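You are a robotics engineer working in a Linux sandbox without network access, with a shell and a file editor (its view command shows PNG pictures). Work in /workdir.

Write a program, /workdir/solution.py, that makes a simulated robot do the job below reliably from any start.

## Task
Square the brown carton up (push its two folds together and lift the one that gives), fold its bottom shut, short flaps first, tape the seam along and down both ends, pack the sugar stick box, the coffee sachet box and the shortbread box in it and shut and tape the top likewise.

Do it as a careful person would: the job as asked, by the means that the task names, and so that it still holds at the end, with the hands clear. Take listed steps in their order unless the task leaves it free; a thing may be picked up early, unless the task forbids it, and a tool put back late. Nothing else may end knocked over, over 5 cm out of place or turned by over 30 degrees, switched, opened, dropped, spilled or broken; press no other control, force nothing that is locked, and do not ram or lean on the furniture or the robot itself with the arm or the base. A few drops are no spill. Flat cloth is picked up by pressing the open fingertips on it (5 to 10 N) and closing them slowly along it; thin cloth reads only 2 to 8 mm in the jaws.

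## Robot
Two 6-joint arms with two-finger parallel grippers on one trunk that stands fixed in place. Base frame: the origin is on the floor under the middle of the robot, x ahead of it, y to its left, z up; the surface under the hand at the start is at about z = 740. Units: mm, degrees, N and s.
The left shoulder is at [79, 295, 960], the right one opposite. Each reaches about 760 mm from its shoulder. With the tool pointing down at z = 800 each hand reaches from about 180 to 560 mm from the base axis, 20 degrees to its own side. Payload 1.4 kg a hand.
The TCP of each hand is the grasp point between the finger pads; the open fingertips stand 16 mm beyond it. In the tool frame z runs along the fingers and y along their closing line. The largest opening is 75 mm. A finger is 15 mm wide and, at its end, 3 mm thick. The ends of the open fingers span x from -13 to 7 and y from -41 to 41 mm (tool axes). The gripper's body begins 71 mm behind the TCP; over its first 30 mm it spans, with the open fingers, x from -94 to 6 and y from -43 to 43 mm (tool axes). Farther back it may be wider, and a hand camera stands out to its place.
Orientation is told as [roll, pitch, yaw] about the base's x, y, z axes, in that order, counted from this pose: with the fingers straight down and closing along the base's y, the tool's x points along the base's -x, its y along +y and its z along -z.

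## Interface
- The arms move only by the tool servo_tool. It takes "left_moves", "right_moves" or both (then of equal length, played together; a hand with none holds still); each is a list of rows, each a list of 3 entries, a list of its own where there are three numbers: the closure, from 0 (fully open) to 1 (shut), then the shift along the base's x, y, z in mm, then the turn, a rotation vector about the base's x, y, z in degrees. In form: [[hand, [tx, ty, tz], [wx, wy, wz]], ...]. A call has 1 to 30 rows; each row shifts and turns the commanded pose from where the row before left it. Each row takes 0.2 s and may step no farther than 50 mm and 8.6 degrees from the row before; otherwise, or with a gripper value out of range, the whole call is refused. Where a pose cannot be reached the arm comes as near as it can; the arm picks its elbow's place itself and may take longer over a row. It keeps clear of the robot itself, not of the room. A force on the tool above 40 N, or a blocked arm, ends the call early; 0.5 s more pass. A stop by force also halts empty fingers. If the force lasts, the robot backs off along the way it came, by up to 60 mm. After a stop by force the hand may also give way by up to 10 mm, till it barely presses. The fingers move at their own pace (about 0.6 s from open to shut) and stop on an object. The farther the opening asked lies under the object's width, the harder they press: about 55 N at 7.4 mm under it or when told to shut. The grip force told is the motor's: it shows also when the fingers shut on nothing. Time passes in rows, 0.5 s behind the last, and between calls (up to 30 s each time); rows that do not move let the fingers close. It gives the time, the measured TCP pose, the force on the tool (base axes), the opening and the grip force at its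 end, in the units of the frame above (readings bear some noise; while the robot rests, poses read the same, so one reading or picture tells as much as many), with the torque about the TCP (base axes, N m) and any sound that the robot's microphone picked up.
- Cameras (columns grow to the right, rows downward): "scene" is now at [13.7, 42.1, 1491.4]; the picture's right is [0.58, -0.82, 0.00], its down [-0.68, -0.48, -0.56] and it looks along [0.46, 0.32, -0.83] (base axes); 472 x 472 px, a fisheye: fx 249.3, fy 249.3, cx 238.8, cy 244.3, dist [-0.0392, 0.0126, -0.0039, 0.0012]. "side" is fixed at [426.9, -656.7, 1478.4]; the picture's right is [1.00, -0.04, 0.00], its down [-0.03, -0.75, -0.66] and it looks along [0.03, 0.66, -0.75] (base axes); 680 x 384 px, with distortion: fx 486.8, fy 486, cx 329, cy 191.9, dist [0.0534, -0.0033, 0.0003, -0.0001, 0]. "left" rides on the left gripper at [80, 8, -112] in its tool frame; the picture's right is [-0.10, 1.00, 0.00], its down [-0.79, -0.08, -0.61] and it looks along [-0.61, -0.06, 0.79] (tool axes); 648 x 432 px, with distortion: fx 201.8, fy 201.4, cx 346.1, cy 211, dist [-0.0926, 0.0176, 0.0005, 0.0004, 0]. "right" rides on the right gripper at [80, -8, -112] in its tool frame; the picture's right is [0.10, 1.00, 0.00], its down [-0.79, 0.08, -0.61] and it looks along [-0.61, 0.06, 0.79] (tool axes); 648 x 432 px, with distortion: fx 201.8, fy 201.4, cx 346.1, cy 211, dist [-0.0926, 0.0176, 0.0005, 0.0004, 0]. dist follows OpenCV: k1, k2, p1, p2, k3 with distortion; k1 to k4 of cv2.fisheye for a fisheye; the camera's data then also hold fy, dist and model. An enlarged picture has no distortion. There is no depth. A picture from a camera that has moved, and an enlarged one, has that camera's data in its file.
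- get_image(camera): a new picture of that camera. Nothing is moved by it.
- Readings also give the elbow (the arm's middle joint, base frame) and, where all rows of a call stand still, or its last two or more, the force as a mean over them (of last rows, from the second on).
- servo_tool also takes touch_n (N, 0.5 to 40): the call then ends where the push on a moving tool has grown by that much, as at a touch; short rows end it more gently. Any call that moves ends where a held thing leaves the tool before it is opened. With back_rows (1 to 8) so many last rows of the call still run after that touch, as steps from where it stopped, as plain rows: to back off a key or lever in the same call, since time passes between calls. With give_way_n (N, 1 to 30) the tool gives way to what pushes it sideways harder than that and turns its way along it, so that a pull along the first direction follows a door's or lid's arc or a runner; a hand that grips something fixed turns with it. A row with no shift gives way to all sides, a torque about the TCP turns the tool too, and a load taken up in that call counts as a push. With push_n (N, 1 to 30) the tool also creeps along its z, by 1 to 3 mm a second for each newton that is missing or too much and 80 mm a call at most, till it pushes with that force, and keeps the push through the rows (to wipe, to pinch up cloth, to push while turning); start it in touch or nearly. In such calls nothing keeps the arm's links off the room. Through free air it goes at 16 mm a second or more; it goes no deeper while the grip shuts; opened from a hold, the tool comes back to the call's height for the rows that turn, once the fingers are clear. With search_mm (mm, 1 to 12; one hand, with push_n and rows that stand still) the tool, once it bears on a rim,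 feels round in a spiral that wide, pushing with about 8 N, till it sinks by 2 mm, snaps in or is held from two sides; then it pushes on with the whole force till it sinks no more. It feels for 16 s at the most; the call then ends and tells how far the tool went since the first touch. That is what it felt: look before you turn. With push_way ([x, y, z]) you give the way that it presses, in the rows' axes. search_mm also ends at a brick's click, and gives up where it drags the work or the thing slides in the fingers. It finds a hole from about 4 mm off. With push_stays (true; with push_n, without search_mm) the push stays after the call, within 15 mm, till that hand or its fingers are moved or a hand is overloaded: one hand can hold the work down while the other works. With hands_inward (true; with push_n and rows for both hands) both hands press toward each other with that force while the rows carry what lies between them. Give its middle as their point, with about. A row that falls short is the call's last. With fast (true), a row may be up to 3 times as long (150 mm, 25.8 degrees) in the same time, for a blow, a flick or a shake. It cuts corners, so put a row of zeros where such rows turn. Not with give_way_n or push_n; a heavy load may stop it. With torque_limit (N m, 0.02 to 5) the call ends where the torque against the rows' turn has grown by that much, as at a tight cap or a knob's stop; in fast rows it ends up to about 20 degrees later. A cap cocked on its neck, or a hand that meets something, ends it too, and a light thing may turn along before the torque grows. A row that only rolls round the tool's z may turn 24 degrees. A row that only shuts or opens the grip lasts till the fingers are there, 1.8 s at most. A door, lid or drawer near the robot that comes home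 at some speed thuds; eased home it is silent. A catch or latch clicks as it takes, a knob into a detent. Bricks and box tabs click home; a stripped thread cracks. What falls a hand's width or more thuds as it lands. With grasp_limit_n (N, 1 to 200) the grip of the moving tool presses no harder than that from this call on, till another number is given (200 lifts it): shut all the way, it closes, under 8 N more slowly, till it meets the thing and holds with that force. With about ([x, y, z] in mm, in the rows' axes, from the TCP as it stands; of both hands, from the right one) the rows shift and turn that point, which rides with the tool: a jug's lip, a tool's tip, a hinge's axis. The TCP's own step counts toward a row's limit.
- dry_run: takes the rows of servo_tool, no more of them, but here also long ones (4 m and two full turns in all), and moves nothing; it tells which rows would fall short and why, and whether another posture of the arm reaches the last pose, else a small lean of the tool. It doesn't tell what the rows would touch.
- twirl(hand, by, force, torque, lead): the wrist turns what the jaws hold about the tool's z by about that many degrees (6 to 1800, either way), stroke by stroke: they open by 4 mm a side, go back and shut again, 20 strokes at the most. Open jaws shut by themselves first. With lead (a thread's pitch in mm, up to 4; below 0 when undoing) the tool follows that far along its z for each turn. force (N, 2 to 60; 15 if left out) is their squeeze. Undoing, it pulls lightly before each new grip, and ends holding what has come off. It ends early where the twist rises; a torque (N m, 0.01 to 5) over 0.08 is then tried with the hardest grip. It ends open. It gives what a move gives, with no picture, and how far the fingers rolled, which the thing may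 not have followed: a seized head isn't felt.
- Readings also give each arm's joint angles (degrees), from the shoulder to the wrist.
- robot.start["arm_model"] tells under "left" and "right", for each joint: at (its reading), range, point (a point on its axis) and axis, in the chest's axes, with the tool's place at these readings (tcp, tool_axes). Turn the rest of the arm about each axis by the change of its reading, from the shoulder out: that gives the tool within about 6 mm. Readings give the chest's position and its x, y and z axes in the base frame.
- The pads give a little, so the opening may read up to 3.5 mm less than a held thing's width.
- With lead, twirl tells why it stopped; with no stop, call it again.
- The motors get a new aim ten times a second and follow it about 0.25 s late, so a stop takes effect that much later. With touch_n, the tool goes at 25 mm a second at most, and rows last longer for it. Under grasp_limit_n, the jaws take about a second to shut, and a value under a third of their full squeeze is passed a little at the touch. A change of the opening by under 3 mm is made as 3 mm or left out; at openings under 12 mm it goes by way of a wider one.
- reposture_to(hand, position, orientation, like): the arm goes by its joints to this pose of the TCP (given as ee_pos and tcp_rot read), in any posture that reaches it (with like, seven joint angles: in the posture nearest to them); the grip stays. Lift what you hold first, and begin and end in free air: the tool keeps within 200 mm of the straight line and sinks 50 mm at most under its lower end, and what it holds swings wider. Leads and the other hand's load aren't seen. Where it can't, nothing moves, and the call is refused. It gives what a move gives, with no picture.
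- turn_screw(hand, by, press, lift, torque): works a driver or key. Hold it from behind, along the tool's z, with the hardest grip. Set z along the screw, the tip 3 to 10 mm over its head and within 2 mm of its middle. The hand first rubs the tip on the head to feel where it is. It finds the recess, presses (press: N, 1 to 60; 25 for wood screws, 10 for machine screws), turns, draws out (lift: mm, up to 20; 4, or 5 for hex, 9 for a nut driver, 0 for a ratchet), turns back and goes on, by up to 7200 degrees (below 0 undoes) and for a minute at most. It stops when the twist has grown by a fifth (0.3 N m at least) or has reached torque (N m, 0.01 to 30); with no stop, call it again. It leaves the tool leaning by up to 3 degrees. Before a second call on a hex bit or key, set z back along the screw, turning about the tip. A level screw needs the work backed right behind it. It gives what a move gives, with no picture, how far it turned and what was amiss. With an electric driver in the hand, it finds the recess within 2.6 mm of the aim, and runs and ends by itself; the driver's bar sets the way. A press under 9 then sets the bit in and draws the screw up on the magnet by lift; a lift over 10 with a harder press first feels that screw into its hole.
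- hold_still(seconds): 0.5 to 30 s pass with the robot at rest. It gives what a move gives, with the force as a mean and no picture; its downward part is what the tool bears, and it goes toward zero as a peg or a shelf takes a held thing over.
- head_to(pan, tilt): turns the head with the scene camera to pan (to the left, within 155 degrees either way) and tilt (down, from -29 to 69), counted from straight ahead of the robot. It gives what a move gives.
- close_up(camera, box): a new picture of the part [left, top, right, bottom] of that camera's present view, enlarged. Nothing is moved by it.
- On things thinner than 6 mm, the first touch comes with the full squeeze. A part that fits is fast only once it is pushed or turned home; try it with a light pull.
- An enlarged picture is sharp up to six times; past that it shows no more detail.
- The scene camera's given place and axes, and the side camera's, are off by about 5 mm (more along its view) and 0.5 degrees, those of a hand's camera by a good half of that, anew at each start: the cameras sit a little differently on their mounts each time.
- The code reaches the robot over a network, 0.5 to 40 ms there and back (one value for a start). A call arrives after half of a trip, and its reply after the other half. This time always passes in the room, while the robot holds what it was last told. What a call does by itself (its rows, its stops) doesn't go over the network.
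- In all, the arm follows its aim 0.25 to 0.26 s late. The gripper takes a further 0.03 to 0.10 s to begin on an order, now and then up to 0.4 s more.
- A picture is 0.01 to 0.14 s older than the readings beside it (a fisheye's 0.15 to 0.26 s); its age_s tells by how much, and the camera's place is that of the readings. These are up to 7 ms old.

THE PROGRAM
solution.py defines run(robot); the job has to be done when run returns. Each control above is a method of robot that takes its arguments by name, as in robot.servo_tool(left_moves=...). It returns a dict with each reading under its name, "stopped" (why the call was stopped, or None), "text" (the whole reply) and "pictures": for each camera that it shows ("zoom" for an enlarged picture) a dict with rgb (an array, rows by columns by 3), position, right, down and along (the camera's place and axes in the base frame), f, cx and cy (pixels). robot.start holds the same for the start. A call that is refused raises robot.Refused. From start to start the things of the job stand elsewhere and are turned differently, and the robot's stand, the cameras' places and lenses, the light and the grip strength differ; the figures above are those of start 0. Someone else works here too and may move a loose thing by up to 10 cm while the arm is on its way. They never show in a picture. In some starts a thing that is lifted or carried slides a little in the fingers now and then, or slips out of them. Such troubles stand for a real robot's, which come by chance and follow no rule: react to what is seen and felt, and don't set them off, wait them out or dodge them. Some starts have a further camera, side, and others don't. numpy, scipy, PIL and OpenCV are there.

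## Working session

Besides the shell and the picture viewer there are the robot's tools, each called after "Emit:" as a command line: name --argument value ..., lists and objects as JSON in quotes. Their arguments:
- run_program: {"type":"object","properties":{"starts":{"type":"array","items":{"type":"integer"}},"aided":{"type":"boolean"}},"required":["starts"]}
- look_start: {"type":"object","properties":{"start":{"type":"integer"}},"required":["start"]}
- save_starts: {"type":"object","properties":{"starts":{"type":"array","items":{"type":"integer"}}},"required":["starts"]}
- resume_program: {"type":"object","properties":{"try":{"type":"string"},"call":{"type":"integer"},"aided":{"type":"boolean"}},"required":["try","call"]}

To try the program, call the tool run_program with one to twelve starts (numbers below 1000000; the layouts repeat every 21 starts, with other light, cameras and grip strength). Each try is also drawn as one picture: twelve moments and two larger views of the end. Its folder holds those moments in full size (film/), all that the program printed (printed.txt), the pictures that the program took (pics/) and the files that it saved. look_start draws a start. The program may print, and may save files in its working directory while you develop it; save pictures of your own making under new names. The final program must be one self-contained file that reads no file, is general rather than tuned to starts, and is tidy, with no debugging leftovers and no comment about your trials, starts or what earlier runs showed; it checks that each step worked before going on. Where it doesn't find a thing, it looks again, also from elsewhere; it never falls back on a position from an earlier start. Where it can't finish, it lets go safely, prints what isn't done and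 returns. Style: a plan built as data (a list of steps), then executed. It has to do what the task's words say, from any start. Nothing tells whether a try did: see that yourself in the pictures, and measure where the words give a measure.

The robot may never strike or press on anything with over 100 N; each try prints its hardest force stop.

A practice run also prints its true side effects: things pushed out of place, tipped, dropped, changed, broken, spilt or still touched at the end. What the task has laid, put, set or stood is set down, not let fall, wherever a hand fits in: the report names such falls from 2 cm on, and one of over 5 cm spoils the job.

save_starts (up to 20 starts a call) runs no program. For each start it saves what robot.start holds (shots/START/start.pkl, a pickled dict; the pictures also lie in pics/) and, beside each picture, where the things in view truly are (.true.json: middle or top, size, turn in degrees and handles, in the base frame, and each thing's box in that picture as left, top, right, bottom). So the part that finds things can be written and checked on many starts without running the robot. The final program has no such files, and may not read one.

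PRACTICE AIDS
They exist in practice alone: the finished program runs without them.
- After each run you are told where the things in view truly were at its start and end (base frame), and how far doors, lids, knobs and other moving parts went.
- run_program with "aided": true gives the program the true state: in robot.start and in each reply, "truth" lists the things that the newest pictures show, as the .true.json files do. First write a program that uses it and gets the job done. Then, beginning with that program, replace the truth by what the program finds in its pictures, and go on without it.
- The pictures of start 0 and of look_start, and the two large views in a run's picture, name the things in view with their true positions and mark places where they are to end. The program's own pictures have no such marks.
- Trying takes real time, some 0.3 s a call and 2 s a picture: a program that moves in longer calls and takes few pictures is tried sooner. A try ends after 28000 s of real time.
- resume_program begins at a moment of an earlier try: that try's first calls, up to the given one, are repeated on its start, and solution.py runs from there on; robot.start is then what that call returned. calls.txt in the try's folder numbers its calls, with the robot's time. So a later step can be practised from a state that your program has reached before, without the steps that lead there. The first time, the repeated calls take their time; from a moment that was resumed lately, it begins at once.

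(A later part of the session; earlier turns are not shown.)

Emit:
run_program --starts '[66,67,69,73,74,75]'

```text
start 66: the program ran to its end; ended at 1324 s after 659 calls; force stops 0; side effects: none; picture: runs/154_start66/film.png
truly, at the start (base frame, mm): brown carton middle [495.0, -15.0, 742.0], turned -90.0 degrees; sugar stick box middle [438.0, 166.0, 758.0], turned 31.0 degrees; brown carton inside top [450.0, -15.0, 828.0], turned -90.0 degrees; coffee sachet box middle [497.0, 315.0, 760.0], turned 73.0 degrees; shortbread box middle [648.0, 229.0, 757.0], turned 134.0 degrees; brown carton front bottom flap middle [401.0, -15.0, 742.0], turned to 0.0 degrees (shut 90.0, open 0.0); brown carton left bottom flap middle [405.0, 20.0, 749.0], turned to 0.0 degrees (shut 90.0, open 0.0); brown carton back bottom flap middle [401.0, -185.0, 752.0], turned to 0.0 degrees (shut 90.0, open 0.0); brown carton right bottom flap middle [405.0, -220.0, 745.0], turned to -0.0 degrees (shut 90.0, open 0.0); brown carton left wall middle [495.0, 20.0, 749.0], turned to 2.0 degrees (shut 90.0, open 0.0); brown carton back wall middle [495.0, -185.0, 752.0], turned to 178.0 degrees (shut 90.0, open 0.0); brown carton right wall middle [495.0, -220.0, 745.0], turned to 2.0 degrees (shut 90.0, open 0.0); brown carton left top flap middle [585.0, 20.0, 749.0], turned to 0.0 degrees (shut 90.0, open 0.0); brown carton front top flap middle [589.0, -15.0, 742.0], turned to 0.0 degrees (shut 90.0, open 0.0); brown carton back top flap middle [589.0, -185.0, 752.0], turned to 0.0 degrees (shut 90.0, open 0.0); brown carton right top flap middle [585.0, -220.0, 745.0], turned to -0.0 degrees (shut 90.0, open 0.0)
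truly, at the end (base frame, mm): brown carton middle [494.0, -8.0, 792.0], turned -34.0 degrees; sugar stick box middle [513.0, -79.0, 765.0], turned -34.0 degrees; brown carton inside top [445.0, -79.0, 748.0], turned -34.0 degrees; coffee sachet box middle [473.0, -141.0, 767.0], turned -34.0 degrees; shortbread box middle [468.0, -138.0, 804.0], turned 145.0 degrees; red tape gun middle [548.0, -472.0, 769.0], turned 9.0 degrees; brown carton back wall middle [396.0, -152.0, 792.0], turned to 90.5 degrees (shut 90.0, open 0.0)
truly, parts that move: brown carton front bottom flap turns from 90 (shut) to 0 (open) degrees: 0 at the start, -0.8 to 90.3 on the way, 90 at the end; brown carton left bottom flap turns from 90 (shut) to 0 (open) degrees: 0 at the start, 0 to 141.1 on the way, 89.7 at the end; brown carton back bottom flap turns from 90 (shut) to 0 (open) degrees: 0 at the start, -3.3 to 90.3 on the way, 90 at the end; brown carton right bottom flap turns from 90 (shut) to 0 (open) degrees: -0 at the start, -0 to 103.4 on the way, 89.7 at the end; brown carton left wall turns from 90 (shut) to 0 (open) degrees: 2 at the start, 2 to 135 on the way, 89.5 at the end; brown carton back wall turns from 90 (shut) to 0 (open) degrees: 178 at the start, 45 to 178 on the way, 90.5 at the end; brown carton right wall turns from 90 (shut) to 0 (open) degrees: 2 at the start, 2 to 135 on the way, 89.5 at the end; brown carton left top flap turns from 90 (shut) to 0 (open) degrees: 0 at the start, 0 to 145.6 on the way, 90 at the end
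Could not pack the sugar stick box: the held thing has left the fingers.
The carton is packed and taped.

start 67: the program ran to its end; ended at 1216 s after 598 calls; force stops 0; side effects: none; picture: runs/154_start67/film.png
truly, at the start (base frame, mm): sugar stick box middle [353.0, 84.0, 758.0], turned -157.0 degrees; brown carton inside top [449.0, -193.0, 828.0], turned -102.0 degrees; coffee sachet box middle [551.0, 236.0, 760.0], turned 145.0 degrees; shortbread box middle [474.0, 51.0, 757.0], turned -87.0 degrees; brown carton front bottom flap middle [401.0, -183.0, 742.0], turned to 0.0 degrees (shut 90.0, open 0.0); brown carton left bottom flap middle [412.0, -149.0, 749.0], turned to 0.0 degrees (shut 90.0, open 0.0); brown carton back bottom flap middle [365.0, -349.0, 752.0], turned to 0.0 degrees (shut 90.0, open 0.0); brown carton left wall middle [500.0, -169.0, 749.0], turned to 2.0 degrees (shut 90.0, open 0.0); brown carton right bottom flap middle [361.0, -384.0, 745.0], turned to -0.0 degrees (shut 90.0, open 0.0); brown carton back wall middle [457.0, -369.0, 752.0], turned to 178.0 degrees (shut 90.0, open 0.0); brown carton right wall middle [449.0, -403.0, 745.0], turned to 2.0 degrees (shut 90.0, open 0.0); brown carton left top flap middle [588.0, -188.0, 749.0], turned to 0.0 degrees (shut 90.0, open 0.0); brown carton front top flap middle [585.0, -223.0, 742.0], turned to 0.0 degrees (shut 90.0, open 0.0); brown carton back top flap middle [548.0, -389.0, 752.0], turned to 0.0 degrees (shut 90.0, open 0.0); brown carton right top flap middle [537.0, -422.0, 745.0], turned to -0.0 degrees (shut 90.0, open 0.0)
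truly, at the end (base frame, mm): brown carton middle [492.0, -6.0, 792.0], turned -35.0 degrees; sugar stick box middle [511.0, -76.0, 765.0], turned 146.0 degrees; brown carton inside top [442.0, -77.0, 748.0], turned -35.0 degrees; coffee sachet box middle [466.0, -140.0, 767.0], turned 146.0 degrees; shortbread box middle [468.0, -138.0, 804.0], turned -33.0 degrees; red tape gun middle [552.0, -652.0, 769.0], turned 9.0 degrees; brown carton back wall middle [397.0, -152.0, 792.0], turned to 92.1 degrees (shut 90.0, open 0.0)
truly, parts that move: brown carton front bottom flap turns from 90 (shut) to 0 (open) degrees: 0 at the start, -0.8 to 90.3 on the way, 90 at the end; brown carton left bottom flap turns from 90 (shut) to 0 (open) degrees: 0 at the start, 0 to 142.7 on the way, 89.7 at the end; brown carton back bottom flap turns from 90 (shut) to 0 (open) degrees: 0 at the start, -2.7 to 90.3 on the way, 90 at the end; brown carton left wall turns from 90 (shut) to 0 (open) degrees: 2 at the start, 2 to 135 on the way, 87.9 at the end; brown carton right bottom flap turns from 90 (shut) to 0 (open) degrees: -0 at the start, -0 to 94.8 on the way, 89.7 at the end; brown carton back wall turns from 90 (shut) to 0 (open) degrees: 178 at the start, 45 to 178 on the way, 92.1 at the end; brown carton right wall turns from 90 (shut) to 0 (open) degrees: 2 at the start, 2 to 135 on the way, 87.9 at the end; brown carton left top flap turns from 90 (shut) to 0 (open) degrees: 0 at the start, 0 to 145.4 on the way, 89.9 at the end
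The carton is packed and taped.

start 69: the program ran to its end; ended at 1177 s after 580 calls; force stops 0; side effects: none; picture: runs/154_start69/film.png
truly, at the start (base frame, mm): sugar stick box middle [317.0, 215.0, 758.0], turned -178.0 degrees; brown carton inside top [455.0, 9.0, 828.0], turned -123.0 degrees; coffee sachet box middle [440.0, 288.0, 760.0], turned -81.0 degrees; shortbread box middle [564.0, 182.0, 757.0], turned 5.0 degrees; brown carton back bottom flap middle [321.0, -106.0, 752.0], turned to 0.0 degrees (shut 90.0, open 0.0); brown carton right bottom flap middle [305.0, -138.0, 745.0], turned to -0.0 degrees (shut 90.0, open 0.0); brown carton back wall middle [400.0, -157.0, 752.0], turned to 178.0 degrees (shut 90.0, open 0.0); brown carton right wall middle [381.0, -187.0, 745.0], turned to 2.0 degrees (shut 90.0, open 0.0); brown carton front bottom flap middle [414.0, 36.0, 742.0], turned to 0.0 degrees (shut 90.0, open 0.0); brown carton left bottom flap middle [436.0, 64.0, 749.0], turned to 0.0 degrees (shut 90.0, open 0.0); brown carton back top flap middle [478.0, -209.0, 752.0], turned to 0.0 degrees (shut 90.0, open 0.0); brown carton right top flap middle [456.0, -236.0, 745.0], turned to -0.0 degrees (shut 90.0, open 0.0); brown carton left wall middle [512.0, 14.0, 749.0], turned to 2.0 degrees (shut 90.0, open 0.0); brown carton front top flap middle [571.0, -66.0, 742.0], turned to 0.0 degrees (shut 90.0, open 0.0); brown carton left top flap middle [587.0, -35.0, 749.0], turned to 0.0 degrees (shut 90.0, open 0.0)
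truly, at the end (base frame, mm): brown carton middle [490.0, -8.0, 792.0], turned -35.0 degrees; sugar stick box middle [508.0, -77.0, 765.0], turned 146.0 degrees; brown carton inside top [441.0, -79.0, 748.0], turned -35.0 degrees; coffee sachet box middle [468.0, -140.0, 767.0], turned -34.0 degrees; shortbread box middle [467.0, -129.0, 804.0], turned -34.0 degrees; red tape gun middle [526.0, -459.0, 769.0], turned 16.0 degrees; brown carton back wall middle [397.0, -154.0, 792.0], turned to 92.2 degrees (shut 90.0, open 0.0); brown carton back top flap middle [421.0, -119.0, 843.0], turned to 90.2 degrees (shut 90.0, open 0.0)
truly, parts that move: brown carton back bottom flap turns from 90 (shut) to 0 (open) degrees: 0 at the start, -2.8 to 90.3 on the way, 90 at the end; brown carton right bottom flap turns from 90 (shut) to 0 (open) degrees: -0 at the start, -0 to 104.5 on the way, 89.7 at the end; brown carton back wall turns from 90 (shut) to 0 (open) degrees: 178 at the start, 45 to 178 on the way, 92.2 at the end; brown carton right wall turns from 90 (shut) to 0 (open) degrees: 2 at the start, 2 to 135 on the way, 87.8 at the end; brown carton front bottom flap turns from 90 (shut) to 0 (open) degrees: 0 at the start, -1.6 to 90.3 on the way, 90 at the end; brown carton left bottom flap turns from 90 (shut) to 0 (open) degrees: 0 at the start, 0 to 145.4 on the way, 89.7 at the end; brown carton back top flap turns from 90 (shut) to 0 (open) degrees: 0 at the start, -0.9 to 90.3 on the way, 90.2 at the end; brown carton right top flap turns from 90 (shut) to 0 (open) degrees: -0 at the start, -0 to 101.5 on the way, 90 at the end
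The carton is packed and taped.

start 73: the program ran to its end; ended at 1184 s after 566 calls; force stops 0; side effects: none; picture: runs/154_start73/film.png
truly, at the start (base frame, mm): sugar stick box middle [338.0, 261.0, 758.0], turned 109.0 degrees; brown carton inside top [408.0, -48.0, 828.0], turned -104.0 degrees; coffee sachet box middle [448.0, 210.0, 760.0], turned -69.0 degrees; shortbread box middle [539.0, 276.0, 757.0], turned -91.0 degrees; brown carton back bottom flap middle [319.0, -201.0, 752.0], turned to 0.0 degrees (shut 90.0, open 0.0); brown carton front bottom flap middle [360.0, -36.0, 742.0], turned to 0.0 degrees (shut 90.0, open 0.0); brown carton right bottom flap middle [314.0, -236.0, 745.0], turned to -0.0 degrees (shut 90.0, open 0.0); brown carton left bottom flap middle [372.0, -3.0, 749.0], turned to 0.0 degrees (shut 90.0, open 0.0); brown carton back wall middle [410.0, -224.0, 752.0], turned to 178.0 degrees (shut 90.0, open 0.0); brown carton right wall middle [402.0, -258.0, 745.0], turned to 2.0 degrees (shut 90.0, open 0.0); brown carton left wall middle [460.0, -25.0, 749.0], turned to 2.0 degrees (shut 90.0, open 0.0); brown carton back top flap middle [501.0, -246.0, 752.0], turned to 0.0 degrees (shut 90.0, open 0.0); brown carton front top flap middle [542.0, -81.0, 742.0], turned to 0.0 degrees (shut 90.0, open 0.0); brown carton right top flap middle [489.0, -279.0, 745.0], turned to -0.0 degrees (shut 90.0, open 0.0); brown carton left top flap middle [547.0, -46.0, 749.0], turned to 0.0 degrees (shut 90.0, open 0.0)
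truly, at the end (base frame, mm): brown carton middle [489.0, -12.0, 792.0], turned -36.0 degrees; sugar stick box middle [504.0, -84.0, 765.0], turned 144.0 degrees; brown carton inside top [438.0, -82.0, 748.0], turned -36.0 degrees; coffee sachet box middle [463.0, -147.0, 767.0], turned -36.0 degrees; shortbread box middle [461.0, -143.0, 804.0], turned -35.0 degrees; red tape gun middle [462.0, -495.0, 769.0], turned -12.0 degrees; brown carton back wall middle [391.0, -155.0, 792.0], turned to 91.8 degrees (shut 90.0, open 0.0); brown carton back top flap middle [417.0, -121.0, 843.0], turned to 90.1 degrees (shut 90.0, open 0.0)
truly, parts that move: brown carton back bottom flap turns from 90 (shut) to 0 (open) degrees: 0 at the start, -3 to 90.3 on the way, 90 at the end; brown carton front bottom flap turns from 90 (shut) to 0 (open) degrees: 0 at the start, -0.3 to 90.3 on the way, 90 at the end; brown carton right bottom flap turns from 90 (shut) to 0 (open) degrees: -0 at the start, -0 to 99.4 on the way, 89.7 at the end; brown carton left bottom flap turns from 90 (shut) to 0 (open) degrees: 0 at the start, 0 to 141.6 on the way, 89.7 at the end; brown carton back wall turns from 90 (shut) to 0 (open) degrees: 178 at the start, 45 to 178 on the way, 91.8 at the end; brown carton right wall turns from 90 (shut) to 0 (open) degrees: 2 at the start, 2 to 135 on the way, 88.2 at the end; brown carton left wall turns from 90 (shut) to 0 (open) degrees: 2 at the start, 2 to 135 on the way, 88.2 at the end; brown carton back top flap turns from 90 (shut) to 0 (open) degrees: 0 at the start, -1.1 to 90.3 on the way, 90.1 at the end
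The carton is packed and taped.

start 74: the program ran to its end; ended at 1229 s after 611 calls; force stops 0; side effects: none; picture: runs/154_start74/film.png
truly, at the start (base frame, mm): brown carton middle [366.0, -137.0, 742.0], turned -88.0 degrees; sugar stick box middle [342.0, 131.0, 758.0], turned -89.0 degrees; brown carton inside top [321.0, -139.0, 828.0], turned -88.0 degrees; coffee sachet box middle [489.0, 90.0, 760.0], turned -80.0 degrees; shortbread box middle [533.0, 239.0, 757.0], turned -163.0 degrees; brown carton back wall middle [373.0, -306.0, 752.0], turned to 178.0 degrees (shut 90.0, open 0.0); brown carton back bottom flap middle [279.0, -310.0, 752.0], turned to 0.0 degrees (shut 90.0, open 0.0); brown carton front bottom flap middle [272.0, -141.0, 742.0], turned to 0.0 degrees (shut 90.0, open 0.0); brown carton left wall middle [364.0, -102.0, 749.0], turned to 2.0 degrees (shut 90.0, open 0.0); brown carton left bottom flap middle [274.0, -106.0, 749.0], turned to 0.0 degrees (shut 90.0, open 0.0); brown carton right wall middle [374.0, -342.0, 745.0], turned to 2.0 degrees (shut 90.0, open 0.0); brown carton right bottom flap middle [284.0, -345.0, 745.0], turned to -0.0 degrees (shut 90.0, open 0.0); brown carton back top flap middle [467.0, -303.0, 752.0], turned to 0.0 degrees (shut 90.0, open 0.0); brown carton front top flap middle [459.0, -133.0, 742.0], turned to 0.0 degrees (shut 90.0, open 0.0); brown carton left top flap middle [454.0, -98.0, 749.0], turned to 0.0 degrees (shut 90.0, open 0.0); brown carton right top flap middle [464.0, -338.0, 745.0], turned to -0.0 degrees (shut 90.0, open 0.0)
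truly, at the end (base frame, mm): brown carton middle [495.0, -13.0, 792.0], turned -37.0 degrees; sugar stick box middle [511.0, -82.0, 765.0], turned -37.0 degrees; brown carton inside top [444.0, -82.0, 748.0], turned -37.0 degrees; coffee sachet box middle [465.0, -146.0, 767.0], turned -37.0 degrees; shortbread box middle [459.0, -139.0, 804.0], turned 143.0 degrees; red tape gun middle [534.0, -487.0, 769.0], turned 6.0 degrees; brown carton back wall middle [397.0, -156.0, 792.0], turned to 92.1 degrees (shut 90.0, open 0.0); brown carton back top flap middle [423.0, -121.0, 843.0], turned to 90.2 degrees (shut 90.0, open 0.0)
truly, parts that move: brown carton back wall turns from 90 (shut) to 0 (open) degrees: 178 at the start, 45 to 178 on the way, 92.1 at the end; brown carton back bottom flap turns from 90 (shut) to 0 (open) degrees: 0 at the start, -3.8 to 90.3 on the way, 90 at the end; brown carton front bottom flap turns from 90 (shut) to 0 (open) degrees: 0 at the start, 0 to 90.3 on the way, 90 at the end; brown carton left wall turns from 90 (shut) to 0 (open) degrees: 2 at the start, 2 to 135 on the way, 87.9 at the end; brown carton left bottom flap turns from 90 (shut) to 0 (open) degrees: 0 at the start, 0 to 148.2 on the way, 89.7 at the end; brown carton right wall turns from 90 (shut) to 0 (open) degrees: 2 at the start, 2 to 135 on the way, 87.9 at the end; brown carton right bottom flap turns from 90 (shut) to 0 (open) degrees: -0 at the start, -0 to 123.4 on the way, 89.7 at the end; brown carton back top flap turns from 90 (shut) to 0 (open) degrees: 0 at the start, -0.7 to 90.3 on the way, 90.2 at the end
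The carton is packed and taped.

start 75: the program ran to its end; ended at 1346 s after 657 calls; force stops 0; side effects: none; picture: runs/154_start75/film.png
truly, at the start (base frame, mm): brown carton middle [495.0, -15.0, 742.0], turned -90.0 degrees; sugar stick box middle [373.0, 221.0, 758.0], turned -7.0 degrees; brown carton inside top [450.0, -15.0, 828.0], turned -90.0 degrees; coffee sachet box middle [495.0, 245.0, 760.0], turned -90.0 degrees; shortbread box middle [629.0, 278.0, 757.0], turned 154.0 degrees; brown carton front bottom flap middle [401.0, -15.0, 742.0], turned to 0.0 degrees (shut 90.0, open 0.0); brown carton left bottom flap middle [405.0, 20.0, 749.0], turned to 0.0 degrees (shut 90.0, open 0.0); brown carton back bottom flap middle [401.0, -185.0, 752.0], turned to 0.0 degrees (shut 90.0, open 0.0); brown carton right bottom flap middle [405.0, -220.0, 745.0], turned to -0.0 degrees (shut 90.0, open 0.0); brown carton left wall middle [495.0, 20.0, 749.0], turned to 2.0 degrees (shut 90.0, open 0.0); brown carton back wall middle [495.0, -185.0, 752.0], turned to 178.0 degrees (shut 90.0, open 0.0); brown carton right wall middle [495.0, -220.0, 745.0], turned to 2.0 degrees (shut 90.0, open 0.0); brown carton left top flap middle [585.0, 20.0, 749.0], turned to 0.0 degrees (shut 90.0, open 0.0); brown carton front top flap middle [589.0, -15.0, 742.0], turned to 0.0 degrees (shut 90.0, open 0.0); brown carton back top flap middle [589.0, -185.0, 752.0], turned to 0.0 degrees (shut 90.0, open 0.0); brown carton right top flap middle [585.0, -220.0, 745.0], turned to -0.0 degrees (shut 90.0, open 0.0)
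truly, at the end (base frame, mm): brown carton middle [490.0, -9.0, 792.0], turned -34.0 degrees; sugar stick box middle [504.0, -75.0, 765.0], turned -35.0 degrees; brown carton inside top [441.0, -81.0, 748.0], turned -34.0 degrees; coffee sachet box middle [466.0, -142.0, 767.0], turned -33.0 degrees; shortbread box middle [467.0, -138.0, 804.0], turned 147.0 degrees; red tape gun middle [554.0, -466.0, 769.0], turned 9.0 degrees; brown carton back wall middle [395.0, -155.0, 792.0], turned to 91.5 degrees (shut 90.0, open 0.0); brown carton back top flap middle [420.0, -119.0, 843.0], turned to 90.1 degrees (shut 90.0, open 0.0)
truly, parts that move: brown carton front bottom flap turns from 90 (shut) to 0 (open) degrees: 0 at the start, -0.9 to 90.3 on the way, 90 at the end; brown carton left bottom flap turns from 90 (shut) to 0 (open) degrees: 0 at the start, 0 to 142.5 on the way, 89.7 at the end; brown carton back bottom flap turns from 90 (shut) to 0 (open) degrees: 0 at the start, -2.6 to 90.3 on the way, 90 at the end; brown carton right bottom flap turns from 90 (shut) to 0 (open) degrees: -0 at the start, -0.2 to 99.8 on the way, 89.7 at the end; brown carton left wall turns from 90 (shut) to 0 (open) degrees: 2 at the start, 2 to 135 on the way, 88.5 at the end; brown carton back wall turns from 90 (shut) to 0 (open) degrees: 178 at the start, 45 to 178 on the way, 91.5 at the end; brown carton right wall turns from 90 (shut) to 0 (open) degrees: 2 at the start, 2 to 135 on the way, 88.5 at the end; brown carton left top flap turns from 90 (shut) to 0 (open) degrees: 0 at the start, 0 to 143.1 on the way, 90 at the end
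Could not fold the left top flap: stopped in row 2 (left hand): the arm was blocked (arm near the other arm); the commanded pose is now the measured one.
The carton is packed and taped.
```

```bash
cd /workdir; cat v/end.py; python3 v/end.py 154; cat runs/154_start75/printed.txt; cat runs/154_start66/printed.txt; grep -n "blocked" runs/154_start75/calls.txt | head; cat src/b_arms.py
```

```text
"""end.py PREFIX: per try, the pictures of both tape checks (top + left end by the head, right end by the hand) and the end"""
import sys,glob,cv2,numpy as np
rows=[]; H=190
for d in sorted(sum([glob.glob(f'/workdir/runs/{p}*') for p in sys.argv[1:]],[])):
    fs=sorted(glob.glob(d+'/pics/*.png'),key=lambda f:int(f.split('/')[-1].split('_')[0])); R=[i for i,f in enumerate(fs) if f.endswith('right.png') and 'zoom' in fs[i-1] and i+1<len(fs) and 'right' not in fs[i+1] and i>40]
    ims=[]
    for i in ([R[0],R[-1]] if R else []):
        ims+=[cv2.imread(fs[i-1]),cv2.imread(fs[i])[40:300,340:]]
    film=cv2.imread(d+'/film.png'); ims.append(film[film.shape[0]-400:,120:520])
    r=np.hstack([cv2.resize(im,(int(im.shape[1]*H/im.shape[0]),H),interpolation=cv2.INTER_AREA) for im in ims]); cv2.putText(r,d.split('/')[-1],(3,14),0,.5,(0,255,255),1); rows.append(r)
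W=max(r.shape[1] for r in rows); rows=[np.pad(r,((0,0),(0,W-r.shape[1]),(0,0))) for r in rows]
cv2.imwrite('/workdir/v/a.png',np.vstack(rows))
Could not fold the left top flap: stopped in row 2 (left hand): the arm was blocked (arm near the other arm); the commanded pose is now the measured one.
The carton is packed and taped.
Could not pack the sugar stick box: the held thing has left the fingers.
The carton is packed and taped.


# ---------------------------------------------------------------- the arms

JOINT_STOPS = np.array([[-148, -88, 14, -88, 2, -118.0], [173, 118, 175, 88, 178, 118]])
# an elbow that is nearly straight sways, so the last of its range is left unused
JOINT_LOW, JOINT_HIGH = JOINT_STOPS[0] + [0, 0, 17, 0, 0, 0], JOINT_STOPS[1]
JOINT_STIFFNESS = np.array([80, 80, 80, 15, 12, 10.0])
UPPER_ARM, FOREARM, WRIST_LINK = 264.0, np.array([245.0, 0.0, 60.0]), 74.0
WRIST_TO_TCP = np.array([44.0, 0.0, 166.3])
FLANGE = np.array([[0, 0, 1.0], [0, 1, 0], [-1, 0, 0]])
SHELF = Box(np.array([0, 0, 835.0]), np.eye(3), np.array([310, 1000, 44]))
TABLE_TOP = Box(np.array([700, 0, TABLE - 50]), np.eye(3), np.array([1040, 3000, 100]))


def likeness(q, others):
    """How alike the errors of an arm are at some joint angles and at others."""
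    return np.exp(-.5 * (((q - others) / [45, 65, 65, 50, 80, 130]) ** 2).sum(-1))


class Arm:
    """Kinematics, errors, softness and bulk of one arm, and what it was last told."""

    def __init__(self, side):
        self.side, self.sign = side, -1 if side == 'left' else 1
        self.base = np.array([60, -300.0 * self.sign, 960])
        self.pose = self.aim = None
        self.adrift = False
        self.offsets, self.postures, self.bumps = np.zeros(6), np.zeros((1, 6)), np.zeros((1, 6))
        self.unload()

    def unload(self):
        self.load, self.weight, self.mass_centre = np.zeros((0, 4)), 0.0, np.zeros(3)

    def chain(self, q):
        """The TCP's place and axes as they are read, and each joint's place and axis."""
        R = rot(Z, self.sign * q[0])
        places, axes = [self.base, self.base + R @ [20, 0, 0]], [self.sign * Z] + [R[:, 1]] * 3
        for angle, link in ((q[1], UPPER_ARM * Z), (q[2] - 90, FOREARM), (q[3], WRIST_LINK * X)):
            R = R @ rot(Y, angle)
            places.append(places[-1] + R @ link)
        axes.append(-self.sign * R[:, 2])
        R = R @ rot(Z, -self.sign * (q[4] - 90))
        axes.append(self.sign * R[:, 0])
        R = R @ rot(X, self.sign * q[5]) @ FLANGE
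        return places[-1] + R @ WRIST_TO_TCP, R, np.array(places + places[-1:]), np.array(axes)

    def jacobian(self, q):
        """The TCP's shift and turn for a degree of each joint."""
        p, _, places, axes = self.chain(q)
        return np.c_[np.radians(np.cross(axes, p - places)), axes].T

    def learn(self, postures, errors, spreads):
        """Model the hand's errors, measured at some postures, as offsets of the joints and a smooth rest."""
        self.postures, rest = np.array(postures), np.repeat([25, .8], 3)
        J = np.concatenate([self.jacobian(q) for q in postures])
        spread = 3 * J @ J.T + np.kron(likeness(self.postures[:, None], self.postures), np.diag(rest)) + block_diag(*spreads)
        weights = np.linalg.solve(spread, np.ravel(errors))
        self.offsets, self.bumps = 3 * J.T @ weights, weights.reshape(-1, 6) * rest

    def error(self, q):
        """The shift and turn from where the hand is read to where it truly is."""
        return self.jacobian(q) @ self.offsets + likeness(q, self.postures) @ self.bumps

    def pose_at(self, q, grip):
        return Pose(*self.chain(q)[:2], grip).moved(self.error(q))

    def joints(self, pose):
        """Joint angles that truly give a pose."""
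        q = self.inverse(pose)
        for _ in range(2):
            q = self.inverse(pose.moved(-self.error(q)))
        return q

    def inverse(self, pose):
        """Joint angles at which a pose is read; beyond reach, the elbow's angle falls below its range."""
        wrist = pose.p - pose.R @ WRIST_TO_TCP - self.base
        swing = heading(wrist)
        M = rot(Z, -swing) @ pose.R @ FLANGE.T
        pitch = wrapped(np.degrees(np.arctan2(-M[2, 0], M[0, 0])) - 60) + 60
        c, s = cos_sin(pitch)
        out, up = np.hypot(*wrist[:2]) - 20 - WRIST_LINK * c, wrist[2] + WRIST_LINK * s
        fore, span = np.linalg.norm(FOREARM), np.hypot(out, up)
        bend = np.arccos(np.clip((span ** 2 - UPPER_ARM ** 2 - fore ** 2) / (2 * UPPER_ARM * fore), -1, 1))
        lift = np.degrees(np.arctan2(out, up) - np.arctan2(fore * np.sin(bend), UPPER_ARM + fore * np.cos(bend)))
        elbow = np.degrees(bend + np.arctan2(FOREARM[2], FOREARM[0])) - max(0.0, span - UPPER_ARM - fore)
        return np.array([self.sign * swing, lift, elbow, pitch + 90 - lift - elbow,
                         90 - self.sign * np.degrees(np.arcsin(np.clip(M[1, 0], -1, 1))),
                         self.sign * np.degrees(np.arctan2(-M[1, 2], M[1, 1]))])

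    def margin(self, pose):
        """Degrees left to the nearest joint limit."""
        q = self.joints(pose)
        return np.minimum(q - JOINT_LOW, JOINT_HIGH - q).min()

    def closest(self, pose):
        """Joint angles within their ranges that come closest to a pose, and how far they miss it."""
        def miss(q):
            near = self.pose_at(q, pose.grip)
            return np.r_[near.p - pose.p + (near.R - pose.R) @ TIP, 1.5 * turn_between(pose.R, near.R)]

        q = self.joints(pose)
        if (q > JOINT_LOW + 3).all() and (q < JOINT_HIGH - 3).all():
            return q, 0.0
        fit = least_squares(miss, np.clip(q, JOINT_LOW + 4, JOINT_HIGH - 4), bounds=(JOINT_LOW + 3, JOINT_HIGH - 3), max_nfev=20)
        return fit.x, np.linalg.norm(fit.fun)

    def nearest(self, pose):
        """Joint angles that give a pose, or nearly."""
        q, miss = self.closest(pose)
        if miss > 25:
            raise Trouble(f'the {self.side} hand cannot reach {pose.p.round()}')
        return q

    def command(self, pose):
        """The aim beyond a pose that makes the soft joints exert the pose's wrench there."""
        q = self.nearest(pose)
        torque = np.r_[np.degrees(pose.wrench[:3]) / 1000, pose.wrench[3:]] @ self.jacobian(q)
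        q = np.clip(q + np.degrees(torque / JOINT_STIFFNESS), *JOINT_STOPS + [[1], [-1]])
        return Pose(*self.chain(q)[:2], pose.grip)

    def firmly(self, pose, force, at=TIP, stretch=88.0):
        """A pose that exerts a force, or as much of it as the arm can without counting as blocked."""
        give = np.linalg.norm(self.command(pose.pushing(force / 2, at)).p - self.command(pose).p) * 2
        return pose.pushing(force * stretch / max(give, stretch), at)

    def bearing(self, pose):
        return pose.pushing(self.weight * Z, self.mass_centre)

    def eased(self, pose, spot=np.zeros(3), spare=8.0):
        """The pose, tilted outward about a spot of the hand as far as it takes to reach it."""
        axis = np.cross(pose.p - self.base, Z)
        options = [placed(pose.p + pose.R @ spot, rot(axis, tilt) @ pose.R, spot, pose.grip) for tilt in range(0, 60, 2)]
        return next((option for option in options if self.margin(option) > spare), pose)

    def balls(self, q, grip):
        """Balls (x, y, z, radius) that cover the hand, its load and the arm."""
        pose, places = self.pose_at(q, grip), self.chain(q)[2]
        half = JAWS * (1 - grip) / 2
        finger = [(0, 1, 9, 8), (-8, 3, -8, 13), (-4, 4, -33, 12), (-35, 6, -33, 19), (-4, 4, -58, 12),
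                  (-45, 5, -58, 21), (-80, 3, -60, 13)]
        hand = [(x, side * (half + y), z, r) for x, y, z, r in finger for side in (-1, 1)]
        hand += [(x, y, -86, 20) for x in (-78, -44, -10) for y in (-27, 0, 27)]
        hand += [(-44, 0, -130, 33), (88, -8 * self.sign, -122, 21), (35, 0, -130, 14)]
        hand = np.r_[np.array(hand, float), self.load]
        elbow, bend, wrist = places[2:5]
        links = [(*wrist, 45), (*bend, 45)] + [(*(bend + (elbow - bend) * k), 42) for k in (.25, .5, .75, 1)]
        return np.r_[np.c_[pose.p + hand[:, :3] @ pose.R.T, hand[:, 3]], links]

    def gaps(self, path, grip, boxes, others=()):
        """How far the arm keeps, at each of some joint angles, from its base, each box, each group of other balls and the axis it swings about."""
        balls = np.array([self.balls(q, grip) for q in path])
        centres, radii = balls[..., :3], balls[..., 3]
        offset = centres - self.base
        column = np.hypot(np.maximum(np.hypot(offset[..., 0], offset[..., 1]) - 62, 0), np.maximum(offset[..., 2] - 30, 0))
        gaps = [column] + [box.distance(centres) for box in [SHELF, TABLE_TOP, *boxes]]
        gaps += [(np.linalg.norm(centres[:, :, None] - group[:, :3], axis=-1) - group[:, 3]).min(-1) - 25 for group in others]
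        wrist_out = [(self.chain(q)[2][4] - self.base) @ toward(self.sign * q[0]) for q in path]
        return np.c_[(np.array(gaps) - radii).min(-1).T, np.array(wrist_out) - 50]


def joint_line(start, end, step=4.0):
    return np.linspace(start, end, int(abs((end - start) * [2, 2, 1.5, 1, 1, .7]).max() / step) + 2)


def find_route(start, end, clear):
    """Joint angles from start to end, by a few random detours if the direct way is not clear."""
    if clear(start, end):
        return [start, end]
    random = np.random.default_rng(0)
    trees = [[[start]], [[end]]]
    for attempt in range(600):
        grown, other = trees[attempt % 2], trees[1 - attempt % 2]
        branch = grown[random.integers(len(grown)) if attempt % 4 > 1 else 0]
        aim = other[0][0] if random.random() < .5 else branch[-1]
        via = branch[-1] + (aim - branch[-1]) * random.random() + random.normal(size=6) * random.uniform(4, 25)
        via = np.clip(via, JOINT_LOW + 8, JOINT_HIGH - 8)
        if not clear(branch[-1], via):
            continue
        grown.append(branch + [via])
        for meeting in sorted(other, key=lambda b: np.linalg.norm(b[-1] - via))[:2]:
            if clear(via, meeting[-1]):
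                route = (grown[-1] + meeting[::-1])[::1 if attempt % 2 == 0 else -1]
                for i in range(len(route) - 2, 0, -1):
                    if clear(route[i - 1], route[i + 1]):
                        del route[i]
                return route
    return None


class Body:
    """Moves the two arms and keeps the latest readings."""

    def __init__(self, robot):
        self.robot, self.reading, self.sounds = robot, robot.start, ''
        self.left, self.right = self.arms = Arm('left'), Arm('right')
        for arm in self.arms:
            self.resync(arm, 1 - self.opening(arm) / JAWS)

    def call(self, name, **arguments):
        try:
            reply = getattr(self.robot, name)(**arguments)
        except self.robot.Refused as refusal:
            raise Trouble(f'{name} was refused ({refusal})') from None
        if 'left_ee_pos' in reply:
            self.reading = reply
        self.sounds += ''.join(line for line in reply['text'].split('\n') if 'heard' in line)
        return reply

    def opening(self, arm):
        return self.reading[arm.side + '_grip_width']

    def read(self, arm):
        R = Rotation.from_euler('xyz', self.reading[arm.side + '_tcp_rot'], degrees=True).as_matrix() @ DOWN
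        return Pose(np.array(self.reading[arm.side + '_ee_pos'], float), R, 1 - self.opening(arm) / JAWS)

    def measured(self, arm):
        hand = self.read(arm)
        return hand.moved(arm.error(arm.inverse(hand)))

    def balls(self):
        return np.concatenate([arm.balls(arm.inverse(self.read(arm)), self.read(arm).grip) for arm in self.arms])

    def resync(self, arm, grip):
        grip = float(np.clip(grip, 0, 1))
        arm.pose, arm.aim, arm.adrift = self.measured(arm).gripping(grip), self.read(arm).gripping(grip), True

    def stay(self, name, **arguments):
        """Make a call that is to leave both hands where they are, and bring them back if it is stopped."""
        poses = {arm: [arm.pose] for arm in self.arms}
        if self.call(name, **arguments)['stopped']:
            for arm in self.arms:
                self.resync(arm, arm.aim.grip)
            self.move(poses)

    def wait(self, seconds):
        self.stay('hold_still', seconds=seconds)

    def anchor(self, arm):
        """Tell a hand its aim outright: rows only add to it, and after a stop it is known but roughly."""
        arm.adrift = False
        with suppress(Trouble):
            self.stay('reposture_to', hand=arm.side, position=arm.aim.p.tolist(), like=self.reading[arm.side + '_joint angles'],
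                      orientation=Rotation.from_matrix(arm.aim.R @ DOWN).as_euler('xyz', degrees=True).tolist())

    def play(self, paths, step, turn, options):
        """Play the lists of poses in paths together; gives why it ended early, if it did, and at which pose."""
        rows, aims, stage = {arm: [] for arm in paths}, {arm: [arm.aim] for arm in paths}, []
        for i in range(max(map(len, paths.values()))):
            goals = {arm: arm.command(path[min(i, len(path) - 1)]) for arm, path in paths.items()}
            steps = {arm: (goal.p - aims[arm][-1].p, turn_between(aims[arm][-1].R, goal.R)) for arm, goal in goals.items()}
            count = int(max(max(np.linalg.norm(d) / step, np.linalg.norm(w) / turn) for d, w in steps.values())) + 1
            stage += [i] * count
            for arm, (d, w) in steps.items():
                for _ in range(count):
                    rows[arm].append([float(goals[arm].grip), (d / count).tolist(), (w / count).tolist()])
                    aims[arm].append(Pose(aims[arm][-1].p + d / count, turned(w / count) @ aims[arm][-1].R, goals[arm].grip))
        for first in range(0, len(stage), 30):
            reply = self.call('servo_tool', **{arm.side + '_moves': rows[arm][first:first + 30] for arm in paths}, **options)
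            row = re.search(r'row (\d+)', reply['stopped'] or '')
            last = min(first + (int(row[1]) if row else 30), len(stage))
            for arm in paths:
                arm.aim = aims[arm][last]
            if reply['stopped'] or 'out of reach' in reply['text']:
                for arm in self.arms if reply['stopped'] else paths:
                    self.resync(arm, arm.aim.grip)
                return reply['stopped'] or 'a pose was out of reach', stage[last - 1]
        for arm, path in paths.items():
            arm.pose = path[-1]
        return None, None

    def move(self, paths, step=20.0, turn=7.0, **options):
        """Lead arms through their lists of poses, going on once, more slowly, after a stop.

        A stop relaxes both arms, so an idle one has to take up its push again."""
        idle = {arm: [arm.pose] for arm in self.arms if arm not in paths and arm.pose.wrench.any()}
        for pace in (step, step * .6):
            reason, stage = self.play(paths, pace, turn, options)
            if not reason:
                return
            if idle:
                self.play(idle, 20, 7, {})
            if 'left the tool' in reason:
                raise Slipped('the held thing has left the fingers')
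            paths = {arm: path[min(stage + ('reach' in reason), len(path) - 1):] for arm, path in paths.items()}
        raise Trouble(reason)

    def go(self, arm, *path, **options):
        self.move({arm: path}, **options)

    def route(self, arm, origin, goal, boxes):
        """Poses that take an arm from one pose to another, clear of the boxes and of the other arm."""
        other = self.arms[arm is self.left]
        others = [other.balls(q, other.aim.grip) for q in (other.inverse(other.aim), other.nearest(other.pose))]
        others.append(np.array([[*other.base + height * Z, 70] for height in (-50, 30)]))
        start, end, grip = arm.nearest(origin), arm.nearest(goal), min(origin.grip, goal.grip)
        at_ends = arm.gaps([start, end], grip, boxes, others)

        def clear(room, a, b):
            line = joint_line(a, b)
            need = (at_ends - 2 + abs(line[:, None] - [start, end]).max(-1, keepdims=True) / 2).min(1)
            return (arm.gaps(line, grip, boxes, others) > np.minimum(need, room)).all()

        corners = find_route(start, end, partial(clear, 22)) or find_route(start, end, partial(clear, 10))
        if corners is None:
            raise Trouble(f'no clear way for the {arm.side} hand')
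        poses = [arm.pose_at(q, goal.grip) for a, b in zip(corners, corners[1:]) for q in joint_line(a, b, 7)[1:]]
        return [arm.bearing(pose) for pose in poses[:-1] + [goal]]

    def travel(self, arm, goals, boxes):
        self.go(arm, *[pose for leg in zip([arm.pose, *goals], goals) for pose in self.route(arm, *leg, boxes)], step=35, turn=8.4)
        if arm.adrift:
            self.anchor(arm)
```

View /workdir/v/a.png

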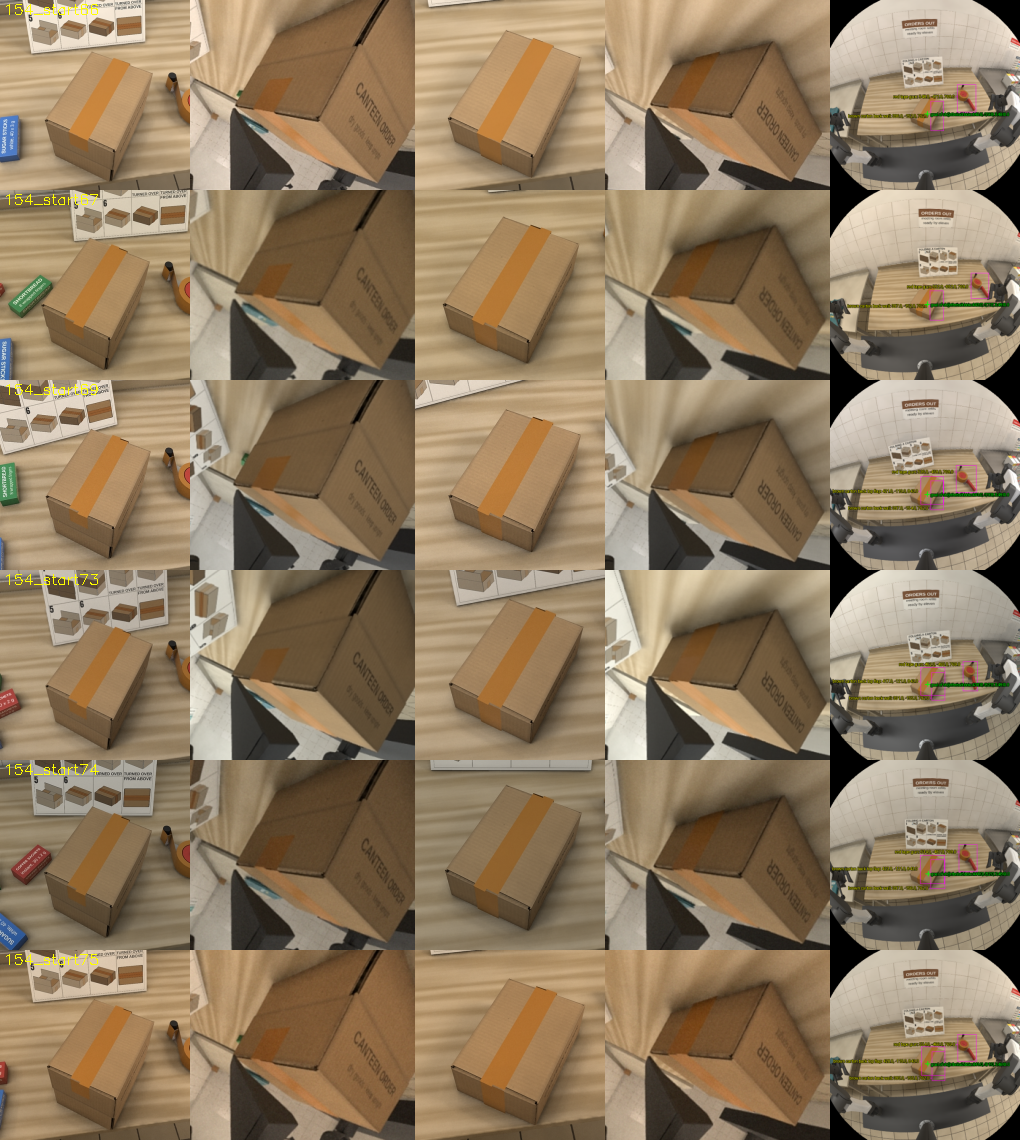

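```bash
cd /workdir; ls runs/154_start75 runs/154_start75/film | head -40; head -c 1500 runs/154_start75/calls.txt; grep -n -i "stop\|block" runs/154_start75/calls.txt | cut -c1-300 | head
```

```text
runs/154_start75:
calls.txt
film
film.png
pics
printed.txt
solution.py

runs/154_start75/film:
00_0s.png
01_33s.png
02_91s.png
03_134s.png
04_194s.png
05_327s.png
06_455s.png
07_711s.png
08_832s.png
09_983s.png
10_1212s.png
11_1346s.png
1 4.4 s servo_tool
2 5.1 s reposture_to
3 11.1 s servo_tool
4 11.8 s reposture_to
5 13.1 s head_to
6 13.1 s get_image
7 13.1 s close_up
8 13.2 s close_up
9 13.2 s close_up
10 13.3 s close_up
11 13.8 s close_up
12 13.9 s close_up
13 14.1 s close_up
14 14.3 s close_up
15 14.5 s close_up
16 14.6 s close_up
17 21.0 s servo_tool
18 22.0 s hold_still
19 22.1 s get_image
20 24.3 s servo_tool
21 25.3 s hold_still
22 25.3 s get_image
23 26.9 s servo_tool
24 27.9 s hold_still
25 27.9 s get_image
26 29.9 s servo_tool
27 31.0 s hold_still
28 31.0 s get_image
29 33.2 s servo_tool
30 34.2 s hold_still
31 34.2 s get_image
32 36.8 s servo_tool
33 37.9 s hold_still
34 37.9 s get_image
35 39.5 s servo_tool
36 40.5 s hold_still
37 40.5 s get_image
38 43.5 s servo_tool
39 44.5 s hold_still
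40 44.6 s get_image
41 47.0 s servo_tool
42 48.0 s hold_still
43 48.0 s get_image
44 51.8 s servo_tool
45 52.8 s hold_still
46 52.9 s get_image
47 57.2 s servo_tool
48 58.2 s hold_still
49 58.2 s get_image
50 59.8 s servo_tool
51 60.8 s hold_still
52 60.9 s get_image
53 66.1 s servo_tool
54 66.1 s close_up
55 66.3 s close_up
56 66.5 s close_up
57 74.0 s close_up
58 74.2 s close_up
59 74.4 s close_up
60 77.9 s servo_tool
61 79.0 s hold_still
62 79.0 s get_image
63 84.4 s servo_tool
64 85.4 s hold_still
65 85.4 s get_image
66 87.0 s servo_tool
67 88.0 s hold_still
68 88.1 s get_image
69 91.0 s servo_tool
70 92.1 s hold_still
71 92.1 s get_image
72 98.8 s servo_tool
73 99.7 s servo_tool
74 100.7 s hold_still
75 1
```

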